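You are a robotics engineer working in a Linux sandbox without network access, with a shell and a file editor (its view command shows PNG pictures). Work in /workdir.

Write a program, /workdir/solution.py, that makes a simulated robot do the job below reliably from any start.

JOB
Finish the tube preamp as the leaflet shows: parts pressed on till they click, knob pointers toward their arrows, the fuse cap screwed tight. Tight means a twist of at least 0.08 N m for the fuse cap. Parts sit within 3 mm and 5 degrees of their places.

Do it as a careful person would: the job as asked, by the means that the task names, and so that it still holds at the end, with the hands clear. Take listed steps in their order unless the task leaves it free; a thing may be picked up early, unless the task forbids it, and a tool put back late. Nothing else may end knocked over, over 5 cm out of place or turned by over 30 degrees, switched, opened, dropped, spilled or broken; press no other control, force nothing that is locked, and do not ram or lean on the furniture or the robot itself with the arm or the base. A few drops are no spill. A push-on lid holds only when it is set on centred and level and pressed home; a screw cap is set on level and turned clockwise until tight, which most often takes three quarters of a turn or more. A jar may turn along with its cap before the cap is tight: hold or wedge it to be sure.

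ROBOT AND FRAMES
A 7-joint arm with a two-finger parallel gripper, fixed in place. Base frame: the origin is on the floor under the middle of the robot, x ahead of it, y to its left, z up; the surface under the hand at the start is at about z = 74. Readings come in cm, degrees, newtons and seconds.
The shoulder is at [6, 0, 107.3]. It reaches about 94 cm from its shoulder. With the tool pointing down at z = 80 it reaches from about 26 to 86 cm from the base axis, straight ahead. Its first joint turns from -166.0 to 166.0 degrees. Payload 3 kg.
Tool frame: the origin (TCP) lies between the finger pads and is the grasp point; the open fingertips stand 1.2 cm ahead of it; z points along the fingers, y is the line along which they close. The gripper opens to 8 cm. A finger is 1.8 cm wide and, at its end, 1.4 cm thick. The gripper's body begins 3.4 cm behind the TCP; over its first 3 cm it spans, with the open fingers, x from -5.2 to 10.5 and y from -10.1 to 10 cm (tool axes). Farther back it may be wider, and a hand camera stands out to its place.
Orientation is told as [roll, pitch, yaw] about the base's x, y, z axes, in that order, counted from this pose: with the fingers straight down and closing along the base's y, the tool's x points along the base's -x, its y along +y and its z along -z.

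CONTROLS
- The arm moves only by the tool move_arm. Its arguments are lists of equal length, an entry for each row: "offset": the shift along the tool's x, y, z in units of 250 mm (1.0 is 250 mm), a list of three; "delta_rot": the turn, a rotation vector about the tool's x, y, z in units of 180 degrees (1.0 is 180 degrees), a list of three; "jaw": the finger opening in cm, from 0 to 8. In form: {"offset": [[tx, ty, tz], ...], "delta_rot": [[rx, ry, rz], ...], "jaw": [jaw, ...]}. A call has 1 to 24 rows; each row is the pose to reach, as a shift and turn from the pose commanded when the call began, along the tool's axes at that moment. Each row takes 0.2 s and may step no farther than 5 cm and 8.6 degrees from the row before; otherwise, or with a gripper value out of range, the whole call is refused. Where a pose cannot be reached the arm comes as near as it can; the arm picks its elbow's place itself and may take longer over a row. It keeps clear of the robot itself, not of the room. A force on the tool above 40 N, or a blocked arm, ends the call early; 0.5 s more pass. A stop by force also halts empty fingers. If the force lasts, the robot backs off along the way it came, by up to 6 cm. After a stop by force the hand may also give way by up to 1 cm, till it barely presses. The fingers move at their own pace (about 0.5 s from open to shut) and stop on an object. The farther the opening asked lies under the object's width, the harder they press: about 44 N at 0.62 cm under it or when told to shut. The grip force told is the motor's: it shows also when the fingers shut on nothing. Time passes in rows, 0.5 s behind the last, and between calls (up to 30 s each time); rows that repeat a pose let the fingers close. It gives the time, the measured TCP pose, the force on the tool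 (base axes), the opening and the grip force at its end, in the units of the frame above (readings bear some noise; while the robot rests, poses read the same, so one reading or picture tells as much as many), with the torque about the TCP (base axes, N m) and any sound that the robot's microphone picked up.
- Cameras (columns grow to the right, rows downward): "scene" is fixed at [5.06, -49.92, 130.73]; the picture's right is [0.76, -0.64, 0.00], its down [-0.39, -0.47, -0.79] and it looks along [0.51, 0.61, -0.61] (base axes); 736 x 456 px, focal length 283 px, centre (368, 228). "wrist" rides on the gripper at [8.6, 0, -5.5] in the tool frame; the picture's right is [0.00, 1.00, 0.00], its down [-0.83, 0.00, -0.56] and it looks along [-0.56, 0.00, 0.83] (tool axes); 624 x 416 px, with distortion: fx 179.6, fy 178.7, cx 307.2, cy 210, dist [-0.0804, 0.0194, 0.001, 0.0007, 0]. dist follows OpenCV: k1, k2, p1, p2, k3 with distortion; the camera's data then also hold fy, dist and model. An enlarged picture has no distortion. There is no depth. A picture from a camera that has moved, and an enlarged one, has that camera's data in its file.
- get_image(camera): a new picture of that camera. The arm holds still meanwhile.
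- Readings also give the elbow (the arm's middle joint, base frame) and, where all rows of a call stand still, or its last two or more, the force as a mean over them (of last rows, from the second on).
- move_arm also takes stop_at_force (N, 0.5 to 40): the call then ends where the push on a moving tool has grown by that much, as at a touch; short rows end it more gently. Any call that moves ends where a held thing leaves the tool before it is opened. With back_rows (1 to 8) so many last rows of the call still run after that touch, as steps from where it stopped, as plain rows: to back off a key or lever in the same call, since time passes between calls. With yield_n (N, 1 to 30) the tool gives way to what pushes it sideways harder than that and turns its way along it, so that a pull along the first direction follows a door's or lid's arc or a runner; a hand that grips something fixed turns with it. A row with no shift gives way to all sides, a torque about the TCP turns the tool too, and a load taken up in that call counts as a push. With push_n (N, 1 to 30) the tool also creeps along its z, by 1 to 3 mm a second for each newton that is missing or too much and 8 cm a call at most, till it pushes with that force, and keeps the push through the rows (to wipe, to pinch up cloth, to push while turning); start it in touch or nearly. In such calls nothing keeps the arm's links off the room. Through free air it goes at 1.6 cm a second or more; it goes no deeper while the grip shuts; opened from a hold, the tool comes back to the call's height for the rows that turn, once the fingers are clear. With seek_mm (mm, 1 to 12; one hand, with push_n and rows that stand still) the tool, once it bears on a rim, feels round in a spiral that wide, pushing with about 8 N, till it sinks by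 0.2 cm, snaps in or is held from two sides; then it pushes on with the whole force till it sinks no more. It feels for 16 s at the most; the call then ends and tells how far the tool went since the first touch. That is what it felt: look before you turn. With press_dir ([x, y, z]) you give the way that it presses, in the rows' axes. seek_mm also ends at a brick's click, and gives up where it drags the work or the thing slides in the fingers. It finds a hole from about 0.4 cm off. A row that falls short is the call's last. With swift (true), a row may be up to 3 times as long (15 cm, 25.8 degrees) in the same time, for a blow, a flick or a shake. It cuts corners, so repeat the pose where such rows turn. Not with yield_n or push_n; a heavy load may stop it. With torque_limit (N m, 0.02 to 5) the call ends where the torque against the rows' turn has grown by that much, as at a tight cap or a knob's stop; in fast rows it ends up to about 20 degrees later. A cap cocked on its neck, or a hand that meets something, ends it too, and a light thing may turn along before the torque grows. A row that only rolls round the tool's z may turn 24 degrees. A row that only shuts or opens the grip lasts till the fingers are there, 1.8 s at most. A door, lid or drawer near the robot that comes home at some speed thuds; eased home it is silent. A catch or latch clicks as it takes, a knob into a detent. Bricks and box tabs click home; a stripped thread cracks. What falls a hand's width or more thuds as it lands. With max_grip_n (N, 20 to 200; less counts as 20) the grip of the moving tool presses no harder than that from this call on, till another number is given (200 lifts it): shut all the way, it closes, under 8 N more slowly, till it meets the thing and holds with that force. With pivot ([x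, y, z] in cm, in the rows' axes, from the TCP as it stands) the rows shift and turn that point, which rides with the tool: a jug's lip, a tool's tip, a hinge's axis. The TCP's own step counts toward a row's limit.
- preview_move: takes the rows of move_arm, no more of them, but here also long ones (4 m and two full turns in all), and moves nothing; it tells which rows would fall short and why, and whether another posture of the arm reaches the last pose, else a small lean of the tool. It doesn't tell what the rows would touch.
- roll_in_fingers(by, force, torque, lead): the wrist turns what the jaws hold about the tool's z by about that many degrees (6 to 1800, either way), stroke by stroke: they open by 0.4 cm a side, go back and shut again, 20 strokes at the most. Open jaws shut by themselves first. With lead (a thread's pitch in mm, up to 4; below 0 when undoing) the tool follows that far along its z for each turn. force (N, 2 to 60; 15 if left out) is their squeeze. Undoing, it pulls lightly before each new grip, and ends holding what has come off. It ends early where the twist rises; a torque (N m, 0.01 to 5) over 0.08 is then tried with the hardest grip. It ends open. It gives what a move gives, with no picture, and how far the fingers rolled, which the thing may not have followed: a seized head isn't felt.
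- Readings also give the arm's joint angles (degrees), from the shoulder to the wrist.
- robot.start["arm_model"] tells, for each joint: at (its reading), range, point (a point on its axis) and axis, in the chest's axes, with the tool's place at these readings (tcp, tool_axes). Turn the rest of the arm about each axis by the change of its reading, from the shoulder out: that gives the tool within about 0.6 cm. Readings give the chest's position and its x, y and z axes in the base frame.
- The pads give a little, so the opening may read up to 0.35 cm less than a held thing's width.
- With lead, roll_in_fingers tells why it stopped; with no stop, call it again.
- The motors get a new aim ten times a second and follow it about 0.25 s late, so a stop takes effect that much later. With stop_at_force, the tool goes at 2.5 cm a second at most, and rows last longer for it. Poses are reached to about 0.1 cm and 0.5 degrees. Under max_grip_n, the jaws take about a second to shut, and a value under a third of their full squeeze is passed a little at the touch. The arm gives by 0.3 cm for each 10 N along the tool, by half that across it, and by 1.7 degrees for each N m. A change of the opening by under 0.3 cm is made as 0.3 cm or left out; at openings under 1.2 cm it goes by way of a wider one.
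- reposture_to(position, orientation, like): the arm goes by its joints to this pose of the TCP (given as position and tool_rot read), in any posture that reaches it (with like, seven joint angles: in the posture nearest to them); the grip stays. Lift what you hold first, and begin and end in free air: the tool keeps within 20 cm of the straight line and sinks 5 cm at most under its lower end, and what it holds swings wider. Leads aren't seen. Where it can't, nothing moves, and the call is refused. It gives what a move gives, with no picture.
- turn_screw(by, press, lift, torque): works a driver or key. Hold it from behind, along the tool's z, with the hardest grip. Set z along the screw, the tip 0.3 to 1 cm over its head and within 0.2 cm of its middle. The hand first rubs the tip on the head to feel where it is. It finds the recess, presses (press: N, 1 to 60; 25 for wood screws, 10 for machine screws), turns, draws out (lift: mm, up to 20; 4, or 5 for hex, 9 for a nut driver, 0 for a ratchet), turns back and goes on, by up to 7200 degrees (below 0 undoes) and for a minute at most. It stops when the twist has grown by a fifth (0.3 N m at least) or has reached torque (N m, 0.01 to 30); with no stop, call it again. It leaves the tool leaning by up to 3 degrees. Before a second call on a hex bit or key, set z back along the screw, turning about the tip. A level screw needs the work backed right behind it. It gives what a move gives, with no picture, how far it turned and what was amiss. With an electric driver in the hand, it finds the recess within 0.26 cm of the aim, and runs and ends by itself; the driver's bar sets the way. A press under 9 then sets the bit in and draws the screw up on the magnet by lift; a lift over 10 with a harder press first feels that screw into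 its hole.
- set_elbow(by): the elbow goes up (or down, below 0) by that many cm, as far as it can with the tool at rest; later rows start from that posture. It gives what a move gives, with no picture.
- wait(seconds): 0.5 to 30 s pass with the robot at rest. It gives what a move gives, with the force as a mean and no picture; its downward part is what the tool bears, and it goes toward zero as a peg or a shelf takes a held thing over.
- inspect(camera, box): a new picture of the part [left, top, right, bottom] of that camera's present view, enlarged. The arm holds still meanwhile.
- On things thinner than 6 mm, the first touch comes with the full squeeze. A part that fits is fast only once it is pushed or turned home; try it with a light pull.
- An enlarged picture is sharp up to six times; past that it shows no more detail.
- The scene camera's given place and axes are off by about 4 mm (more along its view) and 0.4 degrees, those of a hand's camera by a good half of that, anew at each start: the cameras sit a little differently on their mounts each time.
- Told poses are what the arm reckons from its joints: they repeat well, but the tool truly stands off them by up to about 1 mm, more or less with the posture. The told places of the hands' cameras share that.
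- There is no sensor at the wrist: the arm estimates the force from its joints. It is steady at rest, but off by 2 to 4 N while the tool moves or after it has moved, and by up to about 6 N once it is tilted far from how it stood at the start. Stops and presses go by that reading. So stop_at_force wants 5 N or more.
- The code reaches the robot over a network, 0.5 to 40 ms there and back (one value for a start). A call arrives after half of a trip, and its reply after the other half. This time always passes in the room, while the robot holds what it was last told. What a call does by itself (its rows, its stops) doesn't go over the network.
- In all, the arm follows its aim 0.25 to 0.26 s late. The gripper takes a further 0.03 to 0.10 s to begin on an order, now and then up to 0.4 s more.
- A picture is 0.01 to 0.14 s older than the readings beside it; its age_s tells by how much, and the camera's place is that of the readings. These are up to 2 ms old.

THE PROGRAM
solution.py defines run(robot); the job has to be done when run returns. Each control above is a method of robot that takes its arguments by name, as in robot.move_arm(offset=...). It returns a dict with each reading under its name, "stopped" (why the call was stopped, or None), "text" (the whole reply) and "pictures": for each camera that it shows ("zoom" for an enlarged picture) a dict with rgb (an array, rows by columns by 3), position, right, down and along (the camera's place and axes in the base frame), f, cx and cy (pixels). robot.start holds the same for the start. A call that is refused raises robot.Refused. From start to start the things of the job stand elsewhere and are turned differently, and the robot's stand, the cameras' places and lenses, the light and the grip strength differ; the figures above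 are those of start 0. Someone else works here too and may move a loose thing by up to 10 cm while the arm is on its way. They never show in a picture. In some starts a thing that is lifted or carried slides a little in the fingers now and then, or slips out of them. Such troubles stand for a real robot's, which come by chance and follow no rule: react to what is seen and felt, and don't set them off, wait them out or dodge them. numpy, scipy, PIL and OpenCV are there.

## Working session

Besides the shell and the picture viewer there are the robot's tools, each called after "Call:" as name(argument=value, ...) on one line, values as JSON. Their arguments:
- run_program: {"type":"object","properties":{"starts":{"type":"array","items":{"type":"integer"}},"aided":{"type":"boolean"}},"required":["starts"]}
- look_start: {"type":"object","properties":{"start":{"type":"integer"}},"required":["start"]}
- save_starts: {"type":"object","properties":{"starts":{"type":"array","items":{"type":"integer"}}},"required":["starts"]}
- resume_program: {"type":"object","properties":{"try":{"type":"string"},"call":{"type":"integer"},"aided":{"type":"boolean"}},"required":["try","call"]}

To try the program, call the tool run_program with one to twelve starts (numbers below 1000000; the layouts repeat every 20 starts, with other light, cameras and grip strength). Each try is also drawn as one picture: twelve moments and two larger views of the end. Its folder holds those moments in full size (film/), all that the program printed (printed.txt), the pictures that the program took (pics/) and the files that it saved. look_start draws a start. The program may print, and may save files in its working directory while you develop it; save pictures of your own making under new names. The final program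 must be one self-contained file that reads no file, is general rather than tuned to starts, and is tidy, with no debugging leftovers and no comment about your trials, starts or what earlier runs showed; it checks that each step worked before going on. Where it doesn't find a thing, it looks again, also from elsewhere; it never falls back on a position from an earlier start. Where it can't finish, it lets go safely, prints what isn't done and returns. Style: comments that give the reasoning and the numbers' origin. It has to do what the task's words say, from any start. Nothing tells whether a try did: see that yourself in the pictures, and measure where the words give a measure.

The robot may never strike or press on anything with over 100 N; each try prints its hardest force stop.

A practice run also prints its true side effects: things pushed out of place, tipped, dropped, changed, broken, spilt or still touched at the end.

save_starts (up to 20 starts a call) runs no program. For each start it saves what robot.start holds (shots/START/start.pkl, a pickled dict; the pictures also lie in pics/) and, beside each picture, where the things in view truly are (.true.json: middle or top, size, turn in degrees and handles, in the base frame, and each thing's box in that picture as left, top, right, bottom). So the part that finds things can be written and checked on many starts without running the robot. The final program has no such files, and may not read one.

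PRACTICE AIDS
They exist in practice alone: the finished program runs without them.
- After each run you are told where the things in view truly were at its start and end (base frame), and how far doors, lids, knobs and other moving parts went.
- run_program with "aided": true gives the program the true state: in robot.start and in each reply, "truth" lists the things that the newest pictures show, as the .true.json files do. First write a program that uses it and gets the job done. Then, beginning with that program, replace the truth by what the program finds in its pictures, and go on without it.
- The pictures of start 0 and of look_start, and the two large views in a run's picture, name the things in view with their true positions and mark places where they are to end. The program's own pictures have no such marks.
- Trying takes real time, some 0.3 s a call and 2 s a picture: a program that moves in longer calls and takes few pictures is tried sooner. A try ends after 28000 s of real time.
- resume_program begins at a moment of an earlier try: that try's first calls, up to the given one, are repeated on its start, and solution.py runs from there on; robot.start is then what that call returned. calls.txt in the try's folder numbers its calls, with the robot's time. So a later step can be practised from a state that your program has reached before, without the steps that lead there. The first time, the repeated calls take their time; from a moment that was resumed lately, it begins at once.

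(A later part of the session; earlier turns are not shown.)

```bash
cd /workdir; cat src/30_shapes.py src/40_finding.py
```

```text
# ---------------------------------------------------------------------------------------------
# What the things look like. Sizes and tones were measured in the cameras' pictures, and the
# heights of the flat tops by touch.
# ---------------------------------------------------------------------------------------------

TABLE = 74.0  # the height of the bench top; the fixtures' frames lie in it
DECK = 4.8  # the top of the chassis
TRAY_FLOOR, TRAY_RIM, RACK = 0.5, 1.1, 1.9

WOOD, BEECH, TEAL = (0.72, 0.65, 0.54), (0.69, 0.58, 0.47), (0.43, 0.53, 0.51)
BLACK, DARK, GREY = (0.27, 0.27, 0.27), (0.36, 0.36, 0.36), (0.55, 0.55, 0.55)
PALE, WHITE = (0.67, 0.67, 0.68), (0.79, 0.76, 0.72)
ORANGE, RED, BLUE = (0.72, 0.51, 0.33), (0.68, 0.36, 0.37), (0.39, 0.50, 0.68)
GLASS, BROWN = (0.54, 0.53, 0.50), (0.35, 0.31, 0.29)


@dataclass(eq=False)
class Fixture:
    """A thing that stands flat on the bench, or the bench itself.

    `patches` (x bounds, y bounds, tone) paint it as seen from above, at the height `level`.
    """
    name: str
    level: float
    patches: list
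    edges: list
    solids: list
    middle = np.zeros(3)

    def outline(self, eye):
        return np.vstack(self.edges)


def square(x, y, half, tone):
    return (x - half, x + half), (y - half, y + half), tone


def tray(name, tone, racks, stains=()):
    """A tray of 25 x 15 with a rim 0.6 thick, and wooden racks in it."""
    rims = [box((-12.5, 12.5), y, (0, TRAY_RIM)) for y in ((-7.5, -6.9), (6.9, 7.5))]
    rims += [box(x, (-7.5, 7.5), (0, TRAY_RIM)) for x in ((-12.5, -11.9), (11.9, 12.5))]
    return Fixture(
        name, RACK - 0.4,
        [((-12.5, 12.5), (-7.5, 7.5), tone), *[(x, y, BEECH) for x, y in racks], *stains],
        [rectangle((-12.5, 12.5), (-7.5, 7.5), TRAY_RIM - 0.2, inset=1),
         *[rectangle(x, y, RACK, inset=0.2) for x, y in racks]],
        [box((-12.5, 12.5), (-7.5, 7.5), (0, TRAY_FLOOR)), *rims,
         *[box(x, y, (0, RACK)) for x, y in racks]])


TUBE_TRAY = tray("tube tray", DARK, [((-10.2, 9.2), (1.3, 5.7))])
FITTINGS_TRAY = tray("fittings tray", PALE, [((5.1, 9.9), (-6, 5.9)), ((-10, -7), (-4.9, -1.9))],
                     [square(-7, 3.2, 1.2, BLUE), square(0, 3.2, 1.2, RED),
                      square(7.5, 3.2, 1.5, ORANGE), square(-1, -3.4, 1.1, DARK),
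                      square(7.5, -3.4, 1.4, DARK)])

# The bench's x runs toward the wall. The mat is a mere print; the bin, the two trays of patch
# leads and the cloth belong to the bench's furniture and are only kept clear of.
MAT = (-36, 2), (-15, 31)
BIN = (-9.2, 21), (45, 68)
LEAD_TRAYS = [((15.7, 39.5), (24.3, 42.2)), ((15.7, 39.5), (-49.2, -23.3))]
BENCH = Fixture(
    "bench", 0.0,
    [((-40, 40), (-68, 68), WOOD), (*MAT, DARK), (*BIN, TEAL), ((19, 40), (-21, 21), WHITE),
     *[(x, y, GREY) for x, y in LEAD_TRAYS], ((-12, 12), (18, 32), DARK),
     ((-12, 12), (-32, -18), PALE), ((-13, 7), (-10, 10), TEAL), ((-5, 12), (-65, -50), ORANGE)],
    [rectangle(*MAT, 0, LIGHT_RIGHT), line((-40.5, -68, 0), (-40.5, 68, 0), count=24),
     *[rectangle(x, y, 0.5, inset=1) for x, y in LEAD_TRAYS]],
    [box((-40.5, 40.5), (-68, 68), (-4, 0)), box((40.5, 50), (-150, 150), (-4, 150)),
     box((-10, 22), (44, 69), (0, 13)), box((-8, 15), (-68, -47), (0, 7)),
     *[box(x, y, (0, 1.4)) for x, y in LEAD_TRAYS]])

# The leaflet is 42 wide and leans back by 27 degrees from its foot, which is its frame's y axis.
LEAFLET = Fixture(
    "leaflet", 0.2,
    [((-2.5, 1.5), (-23, 23), WOOD), ((0, 1.5), (-21, 21), WHITE)],
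    [line((0, -21, 0.2), (0, 21, 0.2), count=30)],
    [box((-0.1, 12), (-21.2, 21.2), (-6, 30)).at(pose(spin(Y, 27)))])

# Sockets in the chassis frame, whose y runs toward the back, where the dials' arrows are.
V1, V2, V3, V4, INPUT = (-10, 0), (-4, 0), (2, 0), (0, 5.3), (-7, 5.3)
HOLDER, GAIN, LEVEL = (9.5, -4), (-8.5, -5), (-0.5, -5)


def dial(x, y):
    """The 13 ticks that are printed round a knob's shaft."""
    middle = np.array([x, y, DECK])
    return [line(middle + 1.68 * out, middle + 1.88 * out, STROKE, 2)
            for out in spin(Z, np.linspace(-135, 135, 13)) @ Y]


CHASSIS = Fixture(
    "chassis", DECK,
    [((-15.5, 15.5), (-10.3, 10.3), GREY), ((-13.4, 13.4), (-8.2, 8.2), TEAL),
     square(9.5, 4.3, 2.9, BLACK), square(*HOLDER, 0.9, BLACK),
     *[square(*at, 1.5, BROWN) for at in (INPUT, V4)],
     *[square(*at, 1.3, WHITE) for at in (V1, V2, V3)]],
    [rectangle((-13.36, 13.36), (-8.17, 8.17), DECK, inset=0.5) * ([1] * 7 + [0.3]),
     *[ring(*at, DECK + 1.06, radius, style) for at in (V1, V2, V3)
       for radius, style in ((1.14, LIGHT_LEFT), (0.64, LIGHT_RIGHT))],
     *[ring(*at, DECK + 1.35, radius, style) for at in (INPUT, V4)
       for radius, style in ((1.565, STEP), (0.99, LIGHT_RIGHT))],
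     ring(*HOLDER, DECK + 1.8, 0.67, LIGHT_LEFT), ring(*HOLDER, DECK + 1.8, 0.32, LIGHT_RIGHT, 16),
     *dial(*GAIN), *dial(*LEVEL)],
    [box((-13.5, 13.5), (-8.25, 8.25), (0, DECK)), box((6.2, 13), (1, 7.6), (0, DECK + 5)),
     *[post(*at, 1.2, (0, DECK + 1.06)) for at in (V1, V2, V3)],
     *[post(*at, 1.6, (0, DECK + 1.35)) for at in (INPUT, V4)],
     post(*HOLDER, 0.7, (0, DECK + 1.8)), *[post(*at, 0.5, (0, DECK + 1.4)) for at in (GAIN, LEVEL)]])


@dataclass(eq=False)
class Kind:
    """A kind of part: a body of revolution about its z axis, with its foot at the origin."""
    name: str
    profile: list  # (height, radius) from the foot to the top, without the pins
    rings: list  # (height, radius, style) of the circles that show on its surface
    paint: list  # (height, tone) of places on its side that have a colour of their own
    holds: tuple  # the heights at which the fingers may take it, the best first
    rim: float  # the height of its foot over the deck where it meets its socket
    home: float  # the same, once it is home
    pins: tuple = (0, 0)  # their length and the radius of their circle
    pointer: bool = False  # whether a white stripe runs along +y on its top

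    def __post_init__(self):
        self.heights, self.radii = np.array(self.profile, float).T
        self.height, self.radius = self.heights[-1], self.radii.max()
        self.middle = Z * self.height / 2
        self.width = 2 * self.radius_at(self.holds[0])
        self.solids = [post(0, 0, max(r0, r1), (h0, h1))
                       for (h0, r0), (h1, r1) in zip(self.profile, self.profile[1:]) if h1 > h0]
        if self.pins[0]:
            self.solids.append(post(0, 0, self.pins[1], (0, self.pins[0])))
        self.skin = np.vstack([solid.skin(1.2) for solid in self.solids])

    def radius_at(self, height):
        rising = self.heights + 1e-4 * np.arange(len(self.heights))
        return np.interp(height, rising, self.radii, 0, 0)

    def outline(self, eye):
        """The silhouette and the rings that an eye sees; both are in the part's frame."""
        corners = np.c_[self.heights, self.radii]
        runs = np.diff(corners, axis=0)
        normals = unit(np.c_[-runs[:, 1], runs[:, 0]])  # along the axis, and outward
        bearing, away = np.degrees(np.arctan2(eye[1], eye[0])), max(length(eye[:2]), 1e-6)
        rows = [ring(0, 0, *mark) for mark in self.rings]
        # A corner of the profile is on the silhouette where just one of its faces shows.
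        for (height, radius), faces in zip(corners[1:-1], zip(normals, normals[1:])):
            circle = ring(0, 0, height, radius)
            sight = eye - circle[:, :3]
            outward = (sight[:, :2] * circle[:, :2]).sum(1) / radius
            below, above = (n[0] * sight[:, 2] + n[1] * outward > 0 for n in faces)
            rows.append(circle[below != above] * ([1] * 7 + [min(radius, 1)]))
        # A face is on it along the two lines where the sight grazes it.
        for corner, run, normal in zip(corners, runs, normals):
            count = int(run[0] / 0.22)
            if count == 0:
                continue
            height, radius = (corner + run * (np.arange(count)[:, None] + 0.5) / count).T
            cosine = (radius + normal[0] * (height - eye[2]) / normal[1]) / away
            for side in (1, -1):
                out = spin(Z, bearing + side * np.degrees(np.arccos(np.clip(cosine, -1, 1)))) @ X
                rows.append(np.c_[radius[:, None] * out + height[:, None] * Z,
                                  unit(run[1] * out + run[0] * Z), np.full(count, STEP),
                                  np.ones(count)][np.abs(cosine) < 0.95])
        if self.pointer:
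            rows += [line((x, 0.25, self.height), (x, 0.95, self.height), style, 8)
                     for x, style in ((0.09, LIGHT_LEFT), (-0.09, LIGHT_RIGHT))]
        rows = np.vstack(rows)
        # Points are dropped where their line of sight runs through the body.
        steps = np.array([0.15, 0.3, 0.6, 1, 1.5, 2.2, 3, 4, 5.5])[:, None]
        sight = rows[:, None, :3] + steps * unit(eye - rows[:, :3])[:, None]
        return rows[(length(sight[..., :2]) > self.radius_at(sight[..., 2]) - 0.04).all(1)]


def dome(height, radius, top):
    angles = np.radians([0, 25, 50, 75, 90])
    return list(zip(height + (top - height) * np.sin(angles), radius * np.cos(angles)))


def knob(name, tone):
    return Kind(name, [(0, 0), (0, 1.45), (0.3, 1.45), (0.3, 1.1), (2, 1.03), (2, 0)],
                [(0.3, 1.45, STEP), (2, 1.03, STEP)], [(0.8, tone), (1.5, tone)],
                holds=(1.9, 1.4), rim=1.4, home=0.2, pointer=True)


TRANSFORMER = Kind(
    "transformer",
    [(1.1, 0), (1.1, 1.6), (1.9, 1.6), (1.9, 1.71), (6, 1.71), (6.25, 1.58), (6.4, 1.25), (6.4, 0)],
    [(1.9, 1.71, STEP)], [(2.8, ORANGE), (4, ORANGE), (5.2, ORANGE)],
    holds=(5.3, 4.2), rim=1.35, home=0.26, pins=(1.1, 0.9))
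LARGE_TUBE = Kind(
    "large tube", [(1.1, 0), (1.1, 1.59), (3.05, 1.59), (3.05, 1.49), *dome(7.05, 1.49, 8.45)],
    [(3.05, 1.5, STEP), (7.05, 1.49, STEP)], [(2, BROWN), (4.5, GLASS), (5.7, GLASS)],
    holds=(6.3, 5), rim=1.35, home=0.26, pins=(1.1, 0.9))
SMALL_TUBE = Kind(
    "small tube", [(0.7, 0), (0.7, 1.05), *dome(4.35, 1.05, 5.3)],
    [(4.35, 1.05, STEP), (1.52, 1.02, STROKE), (4, 1.02, STROKE)],
    [(1.9, GLASS), (2.7, GLASS), (3.5, GLASS)],
    holds=(3.7, 3.1, 2.4), rim=1.06, home=0.36, pins=(0.7, 0.57))
SHIELD = Kind(
    "shield", [(0, 0), (0, 1.32), (5.55, 1.32), (5.8, 0.915), (5.8, 0)],
    [(5.55, 1.32, LIGHT_LEFT), (5.8, 0.915, LIGHT_RIGHT), (1.4, 1.34, STROKE), (4.7, 1.34, STROKE)],
    [], holds=(4.7, 3.8, 2.8), rim=1.06, home=0.13)
FUSE = Kind(
    "fuse", [(0, 0), (0, 0.3), (3.2, 0.3), (3.2, 0)],
    [(3.2, 0.3, STEP), (2.58, 0.3, STEP), (0.62, 0.3, STEP)], [],
    holds=(3.3,), rim=1.8, home=0.0)
FUSE_CAP = Kind(
    "fuse cap", [(0, 0), (0, 1.11), (3.15, 1.11), (3.15, 0)], [], [(1, BLACK), (2.2, BLACK)],
    holds=(2.6, 1.9), rim=1.8, home=0.9)
GAIN_KNOB, LEVEL_KNOB = knob("gain knob", RED), knob("level knob", BLUE)
# ---------------------------------------------------------------------------------------------
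# Finding things of which the place is not known yet
# ---------------------------------------------------------------------------------------------

def features(tone):
    """Lightness and two hues. The hues count threefold: the light changes them least."""
    red, green, blue = np.moveaxis(np.asarray(tone, np.float32), -1, 0)
    return np.stack([(red + green + blue) / 3, 3 * (red - green), 3 * (green - blue)], -1)


def match_fixture(fixture, views, centre, span, step, yaws):
    """Correlates a fixture's painting with a plan view, within `span` of the centre pose.

    Returns the best pose and its normalised correlation; what no view shows adds nothing to it.
    """
    extent = np.hypot(*np.abs([patch[:2] for patch in fixture.patches]).max((0, 2)))
    inner, border = int(span / step), int(extent / step) + 1
    ticks = step * np.arange(-inner - border, inner + border + 1)
    tone, shown = plan_view(views, carry(centre, grid(ticks, ticks, [fixture.level])))
    shown = shown.reshape(len(ticks), len(ticks), 1).astype(np.float32)
    plan = features(tone).reshape(len(ticks), len(ticks), 3) * shown
    cells = grid(ticks[inner:-inner], ticks[inner:-inner], [0]).reshape(2 * border + 1, -1, 3)

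    def total(image, kernel):
        return cv2.matchTemplate(np.float32(image), np.float32(kernel), cv2.TM_CCORR)

    best = centre, -1.0
    for yaw in yaws:
        x, y, _ = np.moveaxis(cells @ spin(Z, yaw), -1, 0)
        painting = np.zeros(cells.shape)
        for (x0, x1), (y0, y1), colour in fixture.patches:
            painting[(x0 < x) & (x < x1) & (y0 < y) & (y < y1)] = colour
        mask = painting[..., :1] > 0
        painting = features(painting)
        painting = (painting - painting[mask[..., 0]].mean(0)) * mask
        count = np.maximum(total(shown, mask), 1)
        product, scatter = total(plan, painting), total((plan ** 2).sum(2), mask)
        for channel in range(3):
            level = total(plan[..., channel], mask)
            product -= level * total(shown, painting[..., channel]) / count
            scatter -= level ** 2 / count
        energy = (painting ** 2).sum()
        # The floor under the scatter keeps a blank place from matching by its grain.
        score = product / np.sqrt(energy * np.maximum(scatter, 0.2 * energy))
        cell = np.unravel_index(score.argmax(), score.shape)
        if score[cell] > best[1]:
            place = step * (np.array([*cell, inner]) - inner)
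            best = centre @ pose(spin(Z, yaw), place), float(score[cell])
    return best


def colour_match(kind, view, middles, axes):
    """How well (0 to 1) a view shows a kind's own colours, for parts at these places."""
    if not kind.paint:
        return np.ones(len(middles))
    sight = unit(view.eye - middles)
    facing = unit(sight - (sight * axes).sum(1, keepdims=True) * axes)
    match = 0.0
    for height, tone in kind.paint:
        spots = middles + (height - kind.height / 2) * axes + kind.radius_at(height) * facing
        seen, known = features(view.sample(view.project(spots)) / view.light), features(tone)
        # Shade changes the lightness by a third or so, but hardly the hue for each unit of it.
        hue = length(seen[:, 1:] / (seen[:, :1] + 0.1) - known[1:] / (known[0] + 0.1))
        shade = np.log((seen[:, 0] + 0.1) / (known[0] + 0.1))
        match += np.exp(-(hue / (0.3 + 0.2 * length(known[1:]))) ** 2 - (shade / 0.45) ** 2)
    return match / len(kind.paint)


class Spotter:
    """Scores many guesses of a part's place and axis at once, against several views."""

    def __init__(self, kind, views, solids):
        self.kind, self.views, self.solids = kind, views, solids
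        # Outlines of 32 points for every 10 degrees between the axis and the line of sight,
        # flattened to complex numbers: along the axis as it appears, and across it.
        places, tangents = [], []
        for turn in spin(Y, np.arange(0.01, 181, 10)):
            rows = kind.outline(kind.middle + 30 * turn @ Z)
            share = np.cumsum(rows[:, 7])
            rows = rows[np.searchsorted(share, (np.arange(32) + 0.5) / 32 * share[-1])]
            flat = -turn @ X + 1j * Y
            places.append((rows[:, :3] - kind.middle) @ flat)
            tangents.append(rows[:, 3:6] @ flat)
        self.places, self.tangents = np.complex64(places), np.complex64(tangents)
        self.fields = []

    def sharpen(self, blur):
        """Maps the direction of the edges in each view, smeared over `blur` cm.

        An edge is told by its doubled angle, so that its two senses count alike.
        """
        self.fields = []
        for view in self.views:
            dx, dy = (cv2.Sobel(view.tone, cv2.CV_32F, *way) / 4 for way in ((1, 0), (0, 1)))
            doubled = -((dx + 1j * dy) ** 2).mean(2)
            doubled /= np.abs(doubled) + FAINT ** 2
            pixels = blur * view.focal / abs((view.eye[2] - TABLE) / view.axes[2, 2])
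            field = np.float32(np.dstack([doubled.real, doubled.imag]))
            self.fields.append(cv2.GaussianBlur(field, (0, 0), max(pixels, 0.5)))

    def colour(self, middles, axes):
        """The best match of colour that any view gives."""
        return np.max([colour_match(self.kind, view, middles, axes)
                       * view.contains(view.project(middles)) for view in self.views], 0)

    def score(self, middles, axes):
        total, count = np.zeros(len(middles)), np.zeros(len(middles))
        for view, field in zip(self.views, self.fields):
            sight = unit(view.eye - middles)
            shown = view.shows(middles + self.kind.radius * sight, self.solids)
            middle, axis, sight = middles[shown], axes[shown], sight[shown]
            across = unit(np.cross(axis, sight))
            centre, along, side = (np.complex64(view.project(middle + way) @ (1, 1j))[:, None]
                                   for way in (0, np.cross(sight, across), across))
            along, side = along - centre, side - centre
            entry = np.rint(np.degrees(np.arccos(np.clip((axis * sight).sum(1), -1, 1))) / 10)
            place, tangent = self.places[entry.astype(int)], self.tangents[entry.astype(int)]
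            pixels = centre + place.real * along + place.imag * side
            doubled = (tangent.real * along + tangent.imag * side) ** 2
            found = view.sample(np.stack([pixels.real, pixels.imag], -1), field)
            agreement = found[..., 0] * doubled.real + found[..., 1] * doubled.imag
            agreement = (agreement / (np.abs(doubled) + 1e-6)).mean(1)
            total[shown] += agreement * (0.3 + 0.7 * colour_match(self.kind, view, middle, axis))
            count[shown] += 1
        return total / (count + 0.5)  # what more views agree on counts more


def resting_poses(kind, places, solids):
    """Middles and axes of a part that stands, lies or leans at each of the places (x, y)."""
    floor = floor_under(places, solids)
    axes = [Z, -Z] + [spin(Z, yaw) @ spin(Y, tilt) @ Z
                      for tilt in (72, 90, 108) for yaw in range(0, 360, 20)]
    rises = [(kind.middle - kind.skin).dot(axis_frame).max()
             for axis_frame in (swing(Z, axis)[2] for axis in axes)]
    axes, rises = np.array([Z] + axes), [rises[0] - kind.pins[0]] + rises  # the first is in a rack
    middles = np.vstack([np.c_[places, floor + rise] for rise in rises])
    return middles, np.repeat(axes, len(places), 0)


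def floor_under(places, solids):
    """The height of the highest wide, level top at each place (x, y)."""
    floor = np.full(len(places), TABLE)
    for solid in solids:
        top = solid.frame[2, 3] + solid.half[2]
        if solid.frame[2, 2] > 0.999 and solid.half[:2].min() > 1.4 and not solid.is_round:
            under = solid.distance(np.c_[places, np.full(len(places), top)]) < 0.01
            floor[under] = np.maximum(floor[under], top)
    return floor


def spot_parts(kind, views, centre, span, solids, count=6):
    """The likeliest poses of parts of a kind within `span` of a point, the best first.

    Resting poses on a grid are scored against blurred edges; the best of them then climb to
    sharper edges by random trials in a shrinking cloud.
    """
    step = min(0.6, kind.radius)
    places = grid(*[np.arange(at - span, at + span, step) for at in centre[:2]])
    places = places[length(places - centre[:2]) < span]
    spotter = Spotter(kind, views, solids)
    low = np.c_[places, floor_under(places, solids) + kind.radius]
    free = clearance(solids, low[:, None], 1) > 0.5 * kind.radius
    likely = np.max([spotter.colour(low, np.tile(axis, (len(low), 1))) for axis in (X, Y, Z)], 0)
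    places = places[free & (likely > 0.3)]
    if len(places) == 0:
        return []
    middles, axes = resting_poses(kind, places, solids)
    spotter.sharpen(0.4 * step)
    chunks = np.array_split(np.arange(len(middles)), len(middles) // 20000 + 1)
    scores = np.concatenate([spotter.score(middles[chunk], axes[chunk]) for chunk in chunks])
    chosen = peaks(middles, axes, scores, 10 * count, 1.0, 0.7)
    middles, axes = middles[chosen], axes[chosen]
    random = np.random.default_rng(0)
    for blur, cloud in ((0.15, 0.35), (0.15, 0.25), (0.08, 0.18), (0.08, 0.12), (0.05, 0.07)):
        spotter.sharpen(blur)
        noise = random.normal(size=(2, 100, len(middles), 3)) * cloud
        trials = middles + noise[0], unit(axes + noise[1] * 1.5 / kind.height)
        scores = spotter.score(*[trial.reshape(-1, 3) for trial in trials]).reshape(100, -1)
        best = np.argsort(-scores, 0)[:6], np.arange(len(middles))
        middles, axes = trials[0][best].mean(0), unit(trials[1][best].mean(0))
    scores = spotter.score(middles, axes)
    return [(pose(swing(Z, axes[i]), middles[i] - axes[i] * kind.height / 2), scores[i])
            for i in peaks(middles, axes, scores, count, 1.6 * kind.radius, -2)]


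def peaks(middles, axes, scores, count, apart, alike):
    """The indices of the best scores, without those near a better one with a like axis."""
    chosen, rest = [], np.argsort(-scores)[:400 * count]
    while len(rest) and len(chosen) < count:
        chosen.append(rest[0])
        rest = rest[(length(middles[rest] - middles[rest[0]]) > apart)
                    | (axes[rest] @ axes[rest[0]] < alike)]
    return chosen
```

```bash
cd /workdir; cat src/50_arm.py src/60_planning.py src/70_looking.py
```

```text
# ---------------------------------------------------------------------------------------------
# The robot
# ---------------------------------------------------------------------------------------------

class Trouble(Exception):
    """A step went wrong in a way that another attempt may mend."""


OPEN = 8.0
FORCE_STEP = 10  # a touch; the force reading wanders by up to 4 N either way while moving

# The hand in the tool frame: its body, a box on one side, the camera and its bracket on the
# other, then the wrist with its handle.
HAND = [box((-2.3, 2.3), (-10.2, 10.2), (-6, -3.4)), box((-3.2, 3.2), (-10.2, 10.2), (-11, -6)),
        box((-5.2, -2.3), (-1.7, 1.7), (-8.2, -4.3)), box((7.3, 10.7), (-1.6, 1.6), (-8.3, -5)),
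        box((2.5, 8), (-1.6, 1.6), (-9.6, -7.2)),
        post(0, 0, 5, (-30, -11)), box((-3, 3), (-9, 0), (-16, -11))]
HAND_SKIN = [solid.skin(spacing) for solid, spacing in zip(HAND, (1, 1.6, 1, 1, 1.6, 2.5, 2))]
FOREARM_RADIUS = 8


def fingers(inner, outer=None):
    """The room that the fingers, which thicken toward the hand, take between two openings."""
    outer = inner if outer is None else outer
    return [box((-0.9, 0.9), sorted([side * inner / 2, side * (outer / 2 + thick)]), z)
            for thick, z in ((1.45, (-0.6, 1.2)), (2.05, (-1.5, -0.6)), (2.6, (-3.4, -1.5)))
            for side in (1, -1)]


def room_for(skins, tools, solids, enough):
    """The clearance of point clouds that ride on the tool, at each of its poses."""
    return np.min([clearance(solids, carry(tools, skin), enough) for skin in skins], 0)


class Kinematics:
    """The arm's model, to tell ahead which poses it reaches and by which way."""

    def __init__(self, start):
        model = start["arm_model"]
        chest = pose(np.transpose(start["chest axes"]), start["chest position"])
        self.zero = np.array(model["at"], float)
        self.low, self.high = np.array(model["range"], float).T + [[4], [-4]]
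        self.low[3] = 36  # straighter than this, the elbow no longer adds to the reach
        self.points = carry(chest, np.array(model["point"]))
        self.axes = unit(np.array(model["axis"]) @ chest[:3, :3].T)
        tool_axes = Rotation.from_matrix(np.transpose(model["tool_axes"])).as_matrix()
        self.tool = chest @ pose(tool_axes, model["tcp"])
        self.shoulder = self.points[0]

    def forward(self, joints):
        """For rows of joint angles: the tool's poses, and each joint's place and axis."""
        chain, points, axes = pose(), [], []
        for point, axis, angle in zip(self.points, self.axes, (joints - self.zero).T):
            rotation = spin(axis, angle)
            chain = chain @ pose(rotation, point - rotation @ point)
            points.append(point_of(chain, point))
            axes.append(chain[:, :3, :3] @ axis)
        return chain @ self.tool, np.stack(points, 1), np.stack(axes, 1)

    def bearing(self, places):
        return np.degrees(np.arctan2(*(places - self.shoulder).T[1::-1]))

    def solve(self, tools, joints=None):
        """Joint angles for tool poses, by damped least squares; and which are reached."""
        if joints is None:  # the elbow up, the arm toward the goal, the hand turned to suit
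            joints = np.tile([0.0, 20, 0, 110, 0, 50, 0], (len(tools), 1))
            yaw = np.degrees(np.arctan2(-tools[:, 1, 0] - tools[:, 0, 1],
                                        tools[:, 1, 1] - tools[:, 0, 0]))
            middle = (self.low[6] + self.high[6]) / 2
            joints[:, 0] = self.bearing(tools[:, :3, 3])
            joints[:, 6] = middle + wrap(joints[:, 0] - yaw - middle)
        joints = np.clip(np.broadcast_to(joints, (len(tools), 7)), self.low, self.high)
        lever = 20  # cm of shift that count as much as a radian
        for _ in range(40):
            now, points, axes = self.forward(joints)
            turn = Rotation.from_matrix(tools[:, :3, :3] @ now[:, :3, :3].transpose(0, 2, 1))
            error = np.c_[tools[:, :3, 3] - now[:, :3, 3], lever * turn.as_rotvec()]
            if length(error).max() < 0.01:
                break
            effect = np.dstack([np.cross(axes, now[:, None, :3, 3] - points), lever * axes])
            for _ in range(2):  # the second time without the joints that ran into a limit
                damped = effect.transpose(0, 2, 1) @ effect + np.eye(6)
                step = np.degrees(effect @ np.linalg.solve(damped, error[..., None]))[..., 0]
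                effect[np.where(step < 0, joints <= self.low, joints >= self.high)] = 0
            step /= np.maximum(1, np.abs(step).max(1, keepdims=True) / 15)
            joints = np.clip(joints + step, self.low, self.high)
        return joints, length(error) < 0.05

    def ease(self, joints):
        """How far the joint nearest to a limit is from it."""
        return np.minimum(joints - self.low, self.high - joints).min(-1)

    def forearm_room(self, joints, solids):
        points = self.forward(joints)[1]
        bones = points[:, 4:5] + np.linspace(0, 1, 5)[:, None] * (points[:, 3:4] - points[:, 4:5])
        return clearance(solids, bones, 2 * FOREARM_RADIUS) - FOREARM_RADIUS


def straight_line(start, end, step, turn_step=6):
    """Poses from one pose (left out) to another, no farther apart than the steps."""
    way, turn = end[:3, 3] - start[:3, 3], turn_between(start, end)
    count = int(max(length(way) / step, length(turn) / turn_step)) + 1
    share = np.arange(1, count + 1) / count
    return pose(start[:3, :3] @ spin(turn, share), start[:3, 3] + share[:, None] * way)


class Arm:
    """The robot's controls in terms of poses, and its latest readings."""

    def __init__(self, robot):
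        self.robot = robot
        self.model = Kinematics(robot.start)
        self.sounds = []
        self.note(robot.start)
        self.jaw = self.width
        self.mount, self.light = np.zeros(6), np.ones(3)
        self.optics = robot.start["pictures"]["wrist"]
        axes = np.transpose([self.optics[name] for name in ("right", "down", "along")])
        self.lens = np.linalg.inv(self.tool) @ pose(axes, self.optics["position"])

    def note(self, reply):
        rotation = Rotation.from_euler("xyz", reply["tool_rot"], degrees=True).as_matrix()
        self.tool = pose(rotation @ DOWN, reply["position"])
        self.joints = np.array(reply["joint angles"], float)
        self.width, self.stopped = reply["gripper_width"], reply["stopped"]
        self.force = np.array(reply.get("mean force", reply["force"]))
        self.sounds.append(str(reply.get("heard", "")))

    def heard(self, sound, since):
        return any(sound in sounds for sounds in self.sounds[since:])

    def rows(self, tools):
        """Tool poses as the rows of a call.

        They are told from the measured pose, while the arm counts them from the commanded one,
        so each call also takes out the error that the one before has left.
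        """
        offsets = (tools[:, :3, 3] - self.tool[:3, 3]) @ self.tool[:3, :3]
        return dict(offset=(offsets / 25).tolist(), jaw=[float(self.jaw)] * len(tools),
                    delta_rot=(turn_between(self.tool, tools) / 180).tolist())

    def follow(self, tools, **options):
        """Runs through tool poses; returns False where a call was stopped."""
        # 20 rows of 7 degrees stay under the half turn that a rotation vector can tell.
        for rows in np.array_split(tools, -(-len(tools) // 20)):
            self.note(self.robot.move_arm(**self.rows(rows), **options))
            if self.stopped:
                return False
        return True

    def move(self, goal, step=1.5, **options):
        return self.follow(straight_line(self.tool, goal, step), **options)

    def stay(self, rows, **options):
        self.follow(np.tile(self.tool, (rows, 1, 1)), **options)

    def set_jaw(self, opening, **options):
        self.jaw = opening
        self.stay(3, **options)

    def misses(self, goal, distance, angle):
        return (length(goal[:3, 3] - self.tool[:3, 3]) > distance
                or length(turn_between(self.tool, goal)) > angle)

    def settle(self, goal):
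        """Moves to a pose and trims away what the joints' friction leaves, about 0.1 cm."""
        for _ in range(4):
            if not self.move(goal) or not self.misses(goal, 0.06, 0.4):
                return

    def feel_to(self, goal):
        """Moves slowly, ready to stop at a touch; returns whether it got there."""
        for _ in range(2):  # a stop that the noise has caused does not come twice in a row
            if self.move(goal, 0.5, stop_at_force=FORCE_STEP):
                break
        return not self.misses(goal, 0.3, 2)

    def reposture(self, goal, joints):
        angles = Rotation.from_matrix(goal[:3, :3] @ DOWN).as_euler("xyz", degrees=True)
        self.note(self.robot.reposture_to(position=goal[:3, 3].tolist(),
                                          orientation=angles.tolist(), like=joints.tolist()))

    def look(self, point, radius):
        """An enlarged wrist picture of what lies within `radius` of a point."""
        optics = self.optics
        height, width = optics["rgb"].shape[:2]
        seen = point_of(np.linalg.inv(self.tool @ self.lens), point)
        depth = max(seen[2], 1)
        spread = (seen[:2] ** 2).sum() / depth ** 2
        bent = seen[:2] / depth * (1 + optics["dist"][0] * spread + optics["dist"][1] * spread ** 2)
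        # Enlarging more than six times shows no more.
        half = np.clip(optics["f"] * radius / depth, height / 12, height / 2)
        half = half * np.array([width / height, 1])
        middle = np.clip(optics["f"] * bent + (optics["cx"], optics["cy"]),
                         half, (width, height) - half)
        corners = np.rint(np.r_[middle - half, middle + half]).astype(int)
        reply = self.robot.inspect(camera="wrist", box=corners.tolist())
        hand = [solid.at(self.tool) for solid in fingers(self.width) + HAND[:1]]
        return View(reply["pictures"]["zoom"], self.mount, hand, self.light)
# ---------------------------------------------------------------------------------------------
# Planning
# ---------------------------------------------------------------------------------------------

@dataclass(eq=False)
class Part:
    kind: Kind
    frame: np.ndarray  # where it was last seen
    lost: bool = False  # no longer there
    socket: tuple = None  # where it is installed

    @property
    def middle(self):
        return point_of(self.frame, self.kind.middle)

    @property
    def upright(self):
        return self.frame[2, 2] > 0.98


class World:
    """Where the fixtures and the parts are, and what the hand holds."""

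    def __init__(self):
        self.fixtures, self.parts = {}, []
        self.held, self.in_hand = None, None  # a part, and its pose in the tool frame

    def solids(self, without=None):
        things = list(self.fixtures.items())
        things += [(part.kind, part.frame) for part in self.parts
                   if not part.lost and part not in (without, self.held)]
        return [solid.at(frame) for shape, frame in things for solid in shape.solids]

    def loose(self, kind=None):
        return [part for part in self.parts if part.socket is None and kind in (None, part.kind)]

    def seat(self, socket, height):
        """The pose of a part whose foot is that high over the deck, at a socket."""
        return self.fixtures[CHASSIS] @ pose(place=(*socket, DECK + height))


TRAVEL_ROOM = 2.5  # kept from everything while the arm moves fast
HOVER = 7.0  # the hand comes down on a part, or with one, from this far above
MOST_TILT = 66  # beyond this, the hand's body dips below the fingertips


@dataclass
class Move:
    """How to take a part and where to bring it: the part's poses and the tool's."""
    part: Part
    grip: np.ndarray  # the tool in the part's frame
    opening: float
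    width: float
    goal: np.ndarray
    merit: float


def way_out(tools):
    """As nearly up as the tool can go without its fingers moving toward the part."""
    closing = tools[..., :3, 1]
    return unit(Z - closing[..., 2:] * closing)


class Planner:
    def __init__(self, arm, world):
        self.arm, self.model, self.world = arm, arm.model, world

    def riders(self):
        """Point clouds of all that moves with the tool."""
        skins = HAND_SKIN + [np.vstack([solid.skin(1) for solid in fingers(self.arm.width)])]
        if self.world.held:
            skins.append(carry(self.world.in_hand, self.world.held.kind.skin))
        return skins

    def route(self, goal, joints):
        """Up, across and down to a pose, as low as is clear; or None.

        The way across is straight in the joints, so that the wrist turns the way it can.
        """
        start, solids, riders = self.arm.tool, self.world.solids(), self.riders()
        for rise in (0, 3, 6, 10, 15, 21):
            ends = np.array([start, goal])
            ends[:, 2, 3] = height = ends[:, 2, 3].max() + rise
            (first, last), _ = self.model.solve(ends, np.array([self.arm.joints, joints]))
            for count in range(1, 200):
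                angles = first + np.linspace(0, 1, count + 1)[:, None] * (last - first)
                across = self.model.forward(angles)[0]
                across[:, 2, 3] = np.maximum(across[:, 2, 3], height)
                if (length(np.diff(across[:, :3, 3], axis=0)).max() < 4
                        and length(turn_between(across[:-1], across[1:])).max() < 7):
                    break
            across[-1] = ends[1]
            if (room_for(riders, across, solids, TRAVEL_ROOM).min() >= TRAVEL_ROOM
                    and self.model.forearm_room(angles, solids).min() > 0):
                return ends[0], across[1:], last
        return None

    def viewpoints(self, points, distance, count, without=None, avoid=()):
        """Tool poses, with their joints, that show the points from `count` different sides."""
        target, solids = points.mean(0), self.world.solids()
        # The camera sees from 12 degrees before the tool's z to the fingers, at 55 behind it.
        margin = np.degrees(np.arctan(length(points - target).max() / distance))
        sights = np.linspace(min(margin - 8, 22), max(50 - margin, 22), 3)
        tilt, yaw, sight, away = grid((0, 15, 30), np.arange(0, 360, 30), sights,
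                                      distance * np.array([1, 1.3])).T
        rotations = spin(Z, self.model.bearing(target)) @ spin(Y, -tilt) @ spin(Z, yaw) @ DOWN
        ways = (rotations @ spin(Y, -sight))[:, :, 2]
        eyes = target - away[:, None] * ways
        tools = pose(rotations, eyes - rotations @ self.arm.lens[:3, 3])
        joints, good = self.model.solve(tools)
        good &= room_for(self.riders(), tools, solids, 2) >= 2
        good &= (self.model.ease(joints) > 2) & (ways[:, 2] < -0.6)
        hidden = np.zeros((len(eyes), len(points)), bool)
        for solid in self.world.solids(without):
            hidden |= solid.hides(np.tile(points, (len(eyes), 1)),
                                  np.repeat(eyes, len(points), 0)).reshape(hidden.shape)
        merit = (-3 * hidden.mean(1) - 2 * ways[:, 2] - away / distance - tilt / 200
                 - np.abs(joints - self.arm.joints).max(1) / 900)
        chosen, taken = [], [unit(target - eye) for eye in avoid]
        while len(chosen) < count and good.any():
            # Two lines of sight tell the depth well from about 40 degrees apart.
            apart = np.min([np.full(len(ways), 0.7)] + [length(ways - way) for way in taken], 0)
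            best = np.argmax(np.where(good, merit + 2 * apart, -np.inf))
            chosen.append((tools[best], joints[best]))
            taken.append(ways[best])
            good[best] = False
        return sorted(chosen, key=lambda view: abs(view[1][6] - self.arm.joints[6]))
# ---------------------------------------------------------------------------------------------
# Getting about and looking
# ---------------------------------------------------------------------------------------------

class GiveUp(Exception):
    """The job cannot be finished."""


FLAT = np.array([1, 1, 1e-3, 1e-3, 1e-3, 3])  # the spread of a thing that only slides and turns


class Scout:
    """Moves the hand about the bench and keeps the world in step with what the camera sees."""

    def __init__(self, robot):
        self.arm, self.world = Arm(robot), World()
        self.planner = Planner(self.arm, self.world)

    def travel(self, goal, joints=None):
        arm = self.arm
        if joints is None:
            joints = arm.model.solve(goal[None])[0][0]
        route = self.planner.route(goal, joints)
        if route is None:
            raise Trouble("there is no clear way for the hand")
        top, across, last = route
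        if arm.misses(top, 0.3, 2):
            arm.move(top, 2.5)
        arm.follow(across)
        if arm.misses(across[-1], 1, 3):
            print("SHORT", arm.stopped, arm.joints, last)
        arm.move(goal, 2.5)

    def views_of(self, points, distance, count, targets, without=None, avoid=()):
        """Pictures of the targets (point, radius) from each of `count` sides of the points."""
        views = []
        for tool, joints in self.planner.viewpoints(points, distance, count, without, avoid):
            self.travel(tool, joints)
            self.arm.stay(1)  # the picture may be 0.14 s old, so the arm has to be at rest
            views += [self.arm.look(*target) for target in targets]
        if not views:
            raise Trouble("the camera cannot be brought to look there")
        return views

    def scan(self, centre, span, count=3, avoid=()):
        """Pictures that cover the bench within `span` of a point, at 0.07 cm a pixel or finer."""
        centre = np.r_[centre[:2], TABLE + 1]
        tiles = int(np.ceil(span / 15))
        ticks = (np.arange(tiles) - (tiles - 1) / 2) * 2 * span / tiles * 0.85
        targets = [(centre + offset, span / tiles * 1.1) for offset in grid(ticks, ticks, [0])]
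        rim = centre + 0.8 * span * spin(Z, np.arange(0, 360, 30)) @ X
        return self.views_of(rim, 20 + 0.6 * span, count, targets, avoid=avoid)

    def place_fixture(self, fixture, views, guess, span, step, yaws, least):
        """Matches and fits a fixture near a guess; returns whether it was found."""
        frame, likeness = match_fixture(fixture, views, guess, span, step, yaws)
        frame, share = fit(fixture, frame, views, FLAT, (0.5, 0.35, 0.25, 0.15, 0.1, 0.07))
        print(fixture.name, round(likeness, 2), round(share, 2), frame[:2, 3], yaw_of(frame))
        if likeness > least:
            self.world.fixtures[fixture] = frame
        return likeness > least

    def find_bench(self):
        """From the scene camera; failing that, from a sweep of the wrist camera as well."""
        arm = self.arm
        views = [View(arm.robot.start["pictures"]["scene"], np.zeros(6))]
        for turn in (0, 35, -70, None):
            frame, likeness = match_fixture(BENCH, views, pose(place=(40, 0, TABLE)), 70, 2,
                                            range(0, 360, 5))
            if likeness > 0.42:
                self.world.fixtures[BENCH] = frame
                # Till they are measured, the taller things are kept clear of where they belong.
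                self.world.fixtures[LEAFLET] = frame @ pose(place=(15, 0, 0))
                return
            if turn is None:
                raise GiveUp("the bench is not in sight")
            arm.move(pose(spin(Z, turn)) @ arm.tool, 3)
            views.append(arm.look(point_of(arm.tool @ arm.lens, 30 * Z), 99))

    def measure_light(self, views):
        """The light's tint, from the bare wood in front of the leaflet and beside the mat."""
        wood = np.vstack([grid(np.arange(3, 15), np.arange(-40, 40, 2), [0.2]),
                          grid(np.arange(-30, 0, 2), [-22, -20, -18, 34, 36, 38], [0.2])])
        wood, solids = carry(self.world.fixtures[BENCH], wood), self.world.solids()
        tones = [view.sample(view.project(wood))[view.shows(wood, solids)] for view in views]
        self.arm.light[:] = np.median(np.vstack(tones), 0) / WOOD
```

```bash
cd /workdir; cat dev/run_survey.py dev/lib.py dev/data.py dev/mont.py dev/build.py; cut -c1-400 runs/018_start1/printed.txt; ls runs/018_start1 runs/018_start1/pics | head -120
```

```text
import pickle, time
SAVED = []
_look = Arm.look
TAG = ['']
def look(self, point, radius):
    v = _look(self, point, radius); SAVED.append((TAG[0], self.tool.copy(), self.width, np.array(point))); return v
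Arm.look = look
def run(robot):
    np.set_printoptions(precision=2, suppress=True)
    TRUTH = list(robot.start['truth']); _insp = robot.inspect
    def insp(**kw):
        r = _insp(**kw); TRUTH.extend(t for t in r.get('truth', []) if not any(u['name']==t['name'] and length(np.subtract(u['centre'],t['centre']))<.5 for u in TRUTH)); return r
    robot.inspect = insp
    s = Scout(robot); w = s.world; arm = s.arm
    s.find_bench(); B = w.fixtures[BENCH]
    TAG[0] = 'over'; V = []
    for y in (-22, 22):
        pts = carry(B, grid((-20, 15), (y - 18, y + 18), [1]))
        V += s.views_of(pts, 40, 1, [(point_of(B, (-3, y + dy, 1)), 24) for dy in (-10, 10)])
    s.place_fixture(BENCH, V, B, 4, .7, range(-6, 7), .3); B = w.fixtures[BENCH]
    for fx,at,span,step,yaws in [(CHASSIS,(0,0,0),25,.7,range(0,360,5)),(TUBE_TRAY,(0,25,0),15,.5,range(-30,31,3)),(FITTINGS_TRAY,(0,-25,0),15,.5,range(-30,31,3)),(LEAFLET,(19,0,0),6,.3,range(-10,11))]:
        s.place_fixture(fx, V, B @ pose(place=at), span, step, yaws, .2)
    s.measure_light(V); print('light', arm.light)
    TAG[0] = 'chassis'; C = w.fixtures[CHASSIS]
    V = s.views_of(carry(C, grid((-10, 10), (-6, 6), [DECK + 2])), 21, 4, [(point_of(C, DECK * Z), 12)])
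    C, sc = fit(CHASSIS, C, V, FLAT, (.3, .3, .2, .2, .1, .1, .05, .03), [o.at(C) for o in CHASSIS.solids[1:2]], calibrate=True); w.fixtures[CHASSIS] = C
    print('chassis', C[:2, 3], yaw_of(C), sc, arm.mount)
    TAG[0] = 'fittings'; s.scan(w.fixtures[FITTINGS_TRAY][:3, 3], 14, 2)
    TAG[0] = 'scan'; V = s.scan(w.fixtures[TUBE_TRAY][:3, 3], 25)
    s.place_fixture(TUBE_TRAY, V, w.fixtures[TUBE_TRAY], 2, .3, range(-2, 3), .2)
    for x in (-7.5, -.5, 6.5): w.parts.append(Part(SHIELD, w.fixtures[TUBE_TRAY] @ pose(place=(x, -3.2, .5))))
    found = spot_parts(SMALL_TUBE, V, w.fixtures[TUBE_TRAY][:3, 3], 26, w.solids(), 8)
    mids = [np.array(t['centre']) for t in TRUTH if t['name'] == 'small tube']
    false = [point_of(F, SMALL_TUBE.middle) for F, sc in found if min(length(point_of(F, SMALL_TUBE.middle) - m) for m in mids) > 2.5][:2]
    for k, m in enumerate(mids + false):
        TAG[0] = ('tube' if k < len(mids) else 'false') + str(k)
        try: s.views_of(m + grid((-1.5, 1.5), (-1.5, 1.5), [.8]), 17, 2, [(m, 5)])
        except Trouble as e: print(e)
    pickle.dump(dict(saved=SAVED, truth=TRUTH, mount=arm.mount, light=arm.light, fixtures={k.name: v for k, v in w.fixtures.items()}), open('survey.pkl', 'wb'))
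    r = robot.preview_move(offset=[[0,0,.1],[-2.5,0,.3]], delta_rot=[[0,0,0]]*2, jaw=[0,0]); print(r)
    r = robot.preview_move(offset=[[0,0,-.1]], delta_rot=[[0,0,0]], jaw=[0]); print(r)
import glob, sys, pickle, time
sys.path.insert(0,'/workdir/dev')
for _f in sorted(glob.glob('/workdir/src/*.py')): exec(compile(open(_f).read(),_f,'exec'))
import data
np.set_printoptions(precision=2,suppress=True,linewidth=160)
def draw(view, c, gain=0.7, scale=1, im=None, colour=(255,0,0)):
    if im is None: im = cv2.resize((255 * np.clip(view.tone,0,1) ** (2*gain)).astype('uint8'), None, fx=scale, fy=scale, interpolation=cv2.INTER_CUBIC)
    for (u, v), row in zip(view.project(c[:, :3]), c):
        if abs(u)+abs(v)<5000: cv2.circle(im, (int(16 * ((u + .5) * scale - .5)), int(16 * ((v + .5) * scale - .5))), 14, colour if row[6] != 2 else (0, 255, 255), -1, cv2.LINE_AA, 4)
    return im
def montage(ims, cols, name='/tmp/a.png'):
    h = max(i.shape[0] for i in ims); w = max(i.shape[1] for i in ims)
    M = np.zeros((h * ((len(ims) + cols - 1) // cols), w * cols, 3), 'uint8')
    for k, i in enumerate(ims): M[k // cols * h:k // cols * h + i.shape[0], k % cols * w:k % cols * w + i.shape[1]] = i
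    cv2.imwrite(name, M[..., ::-1])
def show(t): return (255*np.clip(t,0,1)**1.4).astype('uint8')
MOUNTS=pickle.load(open('/workdir/dev/mounts.pkl','rb'))
def mount_of(s):
    m=np.array(MOUNTS[s][3:9]); m[2]-=.047; return m
FIX=pickle.load(open('/workdir/dev/fixtures.pkl','rb'))
TUBES=pickle.load(open('/workdir/dev/tubes.pkl','rb'))
def fixture_solids(s): return [o.at(FIX[s][fx.name]) for fx in (BENCH,CHASSIS,TUBE_TRAY,FITTINGS_TRAY,LEAFLET) for o in fx.solids]
def light_of(s,V,solids):
    P=carry(FIX[s]['bench'],grid(np.arange(-38,15,2),np.arange(-45,44,2),[0.01]))
    L=carry(np.linalg.inv(FIX[s]['bench']),P); P=P[~((L[:,0]<3)&(L[:,1]>-16)&(L[:,1]<32))]
    return np.median(np.vstack([v.sample(v.project(P[v.shows(P+Z*.2,solids)])) for v in V]),0)/WOOD
import pickle, glob, json, numpy as np
from PIL import Image
def load_pic(f):
    d=json.load(open(f[:-4]+'.json')); d={k:(np.array(v) if isinstance(v,list) else v) for k,v in d.items()}
    d['rgb']=np.array(Image.open(f).convert('RGB')); return d
def survey(s):
    d=glob.glob(f'/workdir/runs/00[789]_start{s}')[0]
    tags,t0=pickle.load(open(d+'/tags.pkl','rb'))
    fs=[f for f in sorted(glob.glob(d+'/pics/*.png')) if '/000_' not in f]
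    assert len(fs)==len(tags)
    out=[]; truth={}
    for f,(tag,p,R,q,tr) in zip(fs,tags):
        pic=load_pic(f); pic.update(tag=tag,p=p,R=R,q=q,file=f); out.append(pic)
    for tr in [t0]+[t[4] for t in tags]:
        for t in tr:
            L=truth.setdefault(t['name'],[])
            if not any(np.linalg.norm(np.subtract(t['centre'],u['centre']))<0.5 for u in L): L.append(t)
    return out,truth
def start(s): return pickle.load(open(f'/workdir/shots/{s}/start.pkl','rb'))
import sys
from PIL import Image
# usage: mont.py out cols rot scale files...
out, cols, rot, sc = sys.argv[1], int(sys.argv[2]), int(sys.argv[3]), float(sys.argv[4])
ims=[Image.open(f).convert('RGB').rotate(rot, expand=True) for f in sys.argv[5:]]
ims=[i.resize((int(i.width*sc),int(i.height*sc)),Image.LANCZOS) for i in ims]
w=max(i.width for i in ims); h=max(i.height for i in ims)
M=Image.new('RGB',(cols*w,((len(ims)+cols-1)//cols)*h))
for i,im in enumerate(ims): M.paste(im,((i%cols)*w,(i//cols)*h))
M.save(out)
import glob, sys
src='\n\n'.join(open(f).read().rstrip('\n')+'\n' for f in sorted(glob.glob('/workdir/src/*.py')))
for extra in sys.argv[1:]: src+='\n\n'+open(extra).read()
open('/workdir/solution.py','w').write(src)
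print(src.count('\n'),'lines')
bench 0.67 0.4 [43.22 54.12] 44.5200993564133
chassis 0.58 0.47 [38.68 47.81] -42.28069149853881
tube tray 0.86 0.65 [25.51 72.1 ] 45.35842803929402
fittings tray 0.67 0.49 [60.89 36.6 ] 45.140402199784965
leaflet 0.83 0.66 [55.68 68.91] 40.84231597037189
light [1.08 1.15 1.22]
chassis [38.33 48.14] -42.91527331056728 0.7407303255518825 [-0.05 -0.11  0.43 -0.14 -0.1  -0.38]
tube tray 0.89 0.39 [25.32 72.09] 45.14596751645603
{'stopped': None, 'text': 'would fall short: row 1, 2 (row 1: the arm is stretched; short by 0.8 cm and 0.0 degrees; no clear posture reaches the last pose from here; it does with the tool turned by [11.0, 8.0, 6.0] degrees about the base axes)', 'would fall short': 'row 1, 2 (row 1: the arm is stretched; short by 0.8 cm and 0.0 degrees; no clear posture reaches the last pose from here; it does wi
{'stopped': None, 'text': 'every row is in reach', 'every row is in reach': '', 'truth': [{'name': 'preamp chassis', 'centre': [38.4, 48.2, 78.9], 'size': [27.0, 16.5, 9.8], 'yaw': -43.0, 'tilt': 0, 'foot_top_z': [74.0, 83.8]}, {'name': 'small tube', 'centre': [12.6, 56.1, 75.1], 'size': [2.1, 2.1, 5.3], 'yaw': -153.0, 'tilt': 90, 'foot_top_z': [73.6, 76.5]}, {'name': 'small tube', 'centre': [14.3
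runs/018_start1:
calls.txt
film
film.png
pics
printed.txt
solution.py
survey.pkl

runs/018_start1/pics:
000_scene.json
000_scene.png
000_wrist.json
000_wrist.png
004_zoom.json
004_zoom.png
005_zoom.json
005_zoom.png
010_zoom.json
010_zoom.png
011_zoom.json
011_zoom.png
016_zoom.json
016_zoom.png
021_zoom.json
021_zoom.png
026_zoom.json
026_zoom.png
031_zoom.json
031_zoom.png
037_zoom.json
037_zoom.png
042_zoom.json
042_zoom.png
048_zoom.json
048_zoom.png
049_zoom.json
049_zoom.png
050_zoom.json
050_zoom.png
051_zoom.json
051_zoom.png
056_zoom.json
056_zoom.png
057_zoom.json
057_zoom.png
058_zoom.json
058_zoom.png
059_zoom.json
059_zoom.png
066_zoom.json
066_zoom.png
067_zoom.json
067_zoom.png
068_zoom.json
068_zoom.png
069_zoom.json
069_zoom.png
074_zoom.json
074_zoom.png
080_zoom.json
080_zoom.png
084_zoom.json
084_zoom.png
089_zoom.json
089_zoom.png
095_zoom.json
095_zoom.png
101_zoom.json
101_zoom.png
107_zoom.json
107_zoom.png
113_zoom.json
113_zoom.png
117_zoom.json
117_zoom.png
122_zoom.json
122_zoom.png
```

```bash
cd /workdir; python3 dev/mont.py /tmp/a.png 4 0 0.62 runs/018_start1/pics/0[4-6][0-9]_zoom.png; python3 dev/mont.py /tmp/b.png 4 0 0.62 runs/018_start1/pics/0[7-9][0-9]_zoom.png runs/018_start1/pics/1*_zoom.png; sed -i '/preview_move/d' dev/run_survey.py; grep -o "'would fall short.*'truth'" runs/018_start1/printed.txt | head -2
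```

```text
'would fall short: row 1, 2 (row 1: the arm is stretched; short by 0.8 cm and 0.0 degrees; no clear posture reaches the last pose from here; it does with the tool turned by [11.0, 8.0, 6.0] degrees about the base axes)', 'would fall short': 'row 1, 2 (row 1: the arm is stretched; short by 0.8 cm and 0.0 degrees; no clear posture reaches the last pose from here; it does with the tool turned by [11.0, 8.0, 6.0] degrees about the base axes)', 'truth'
```

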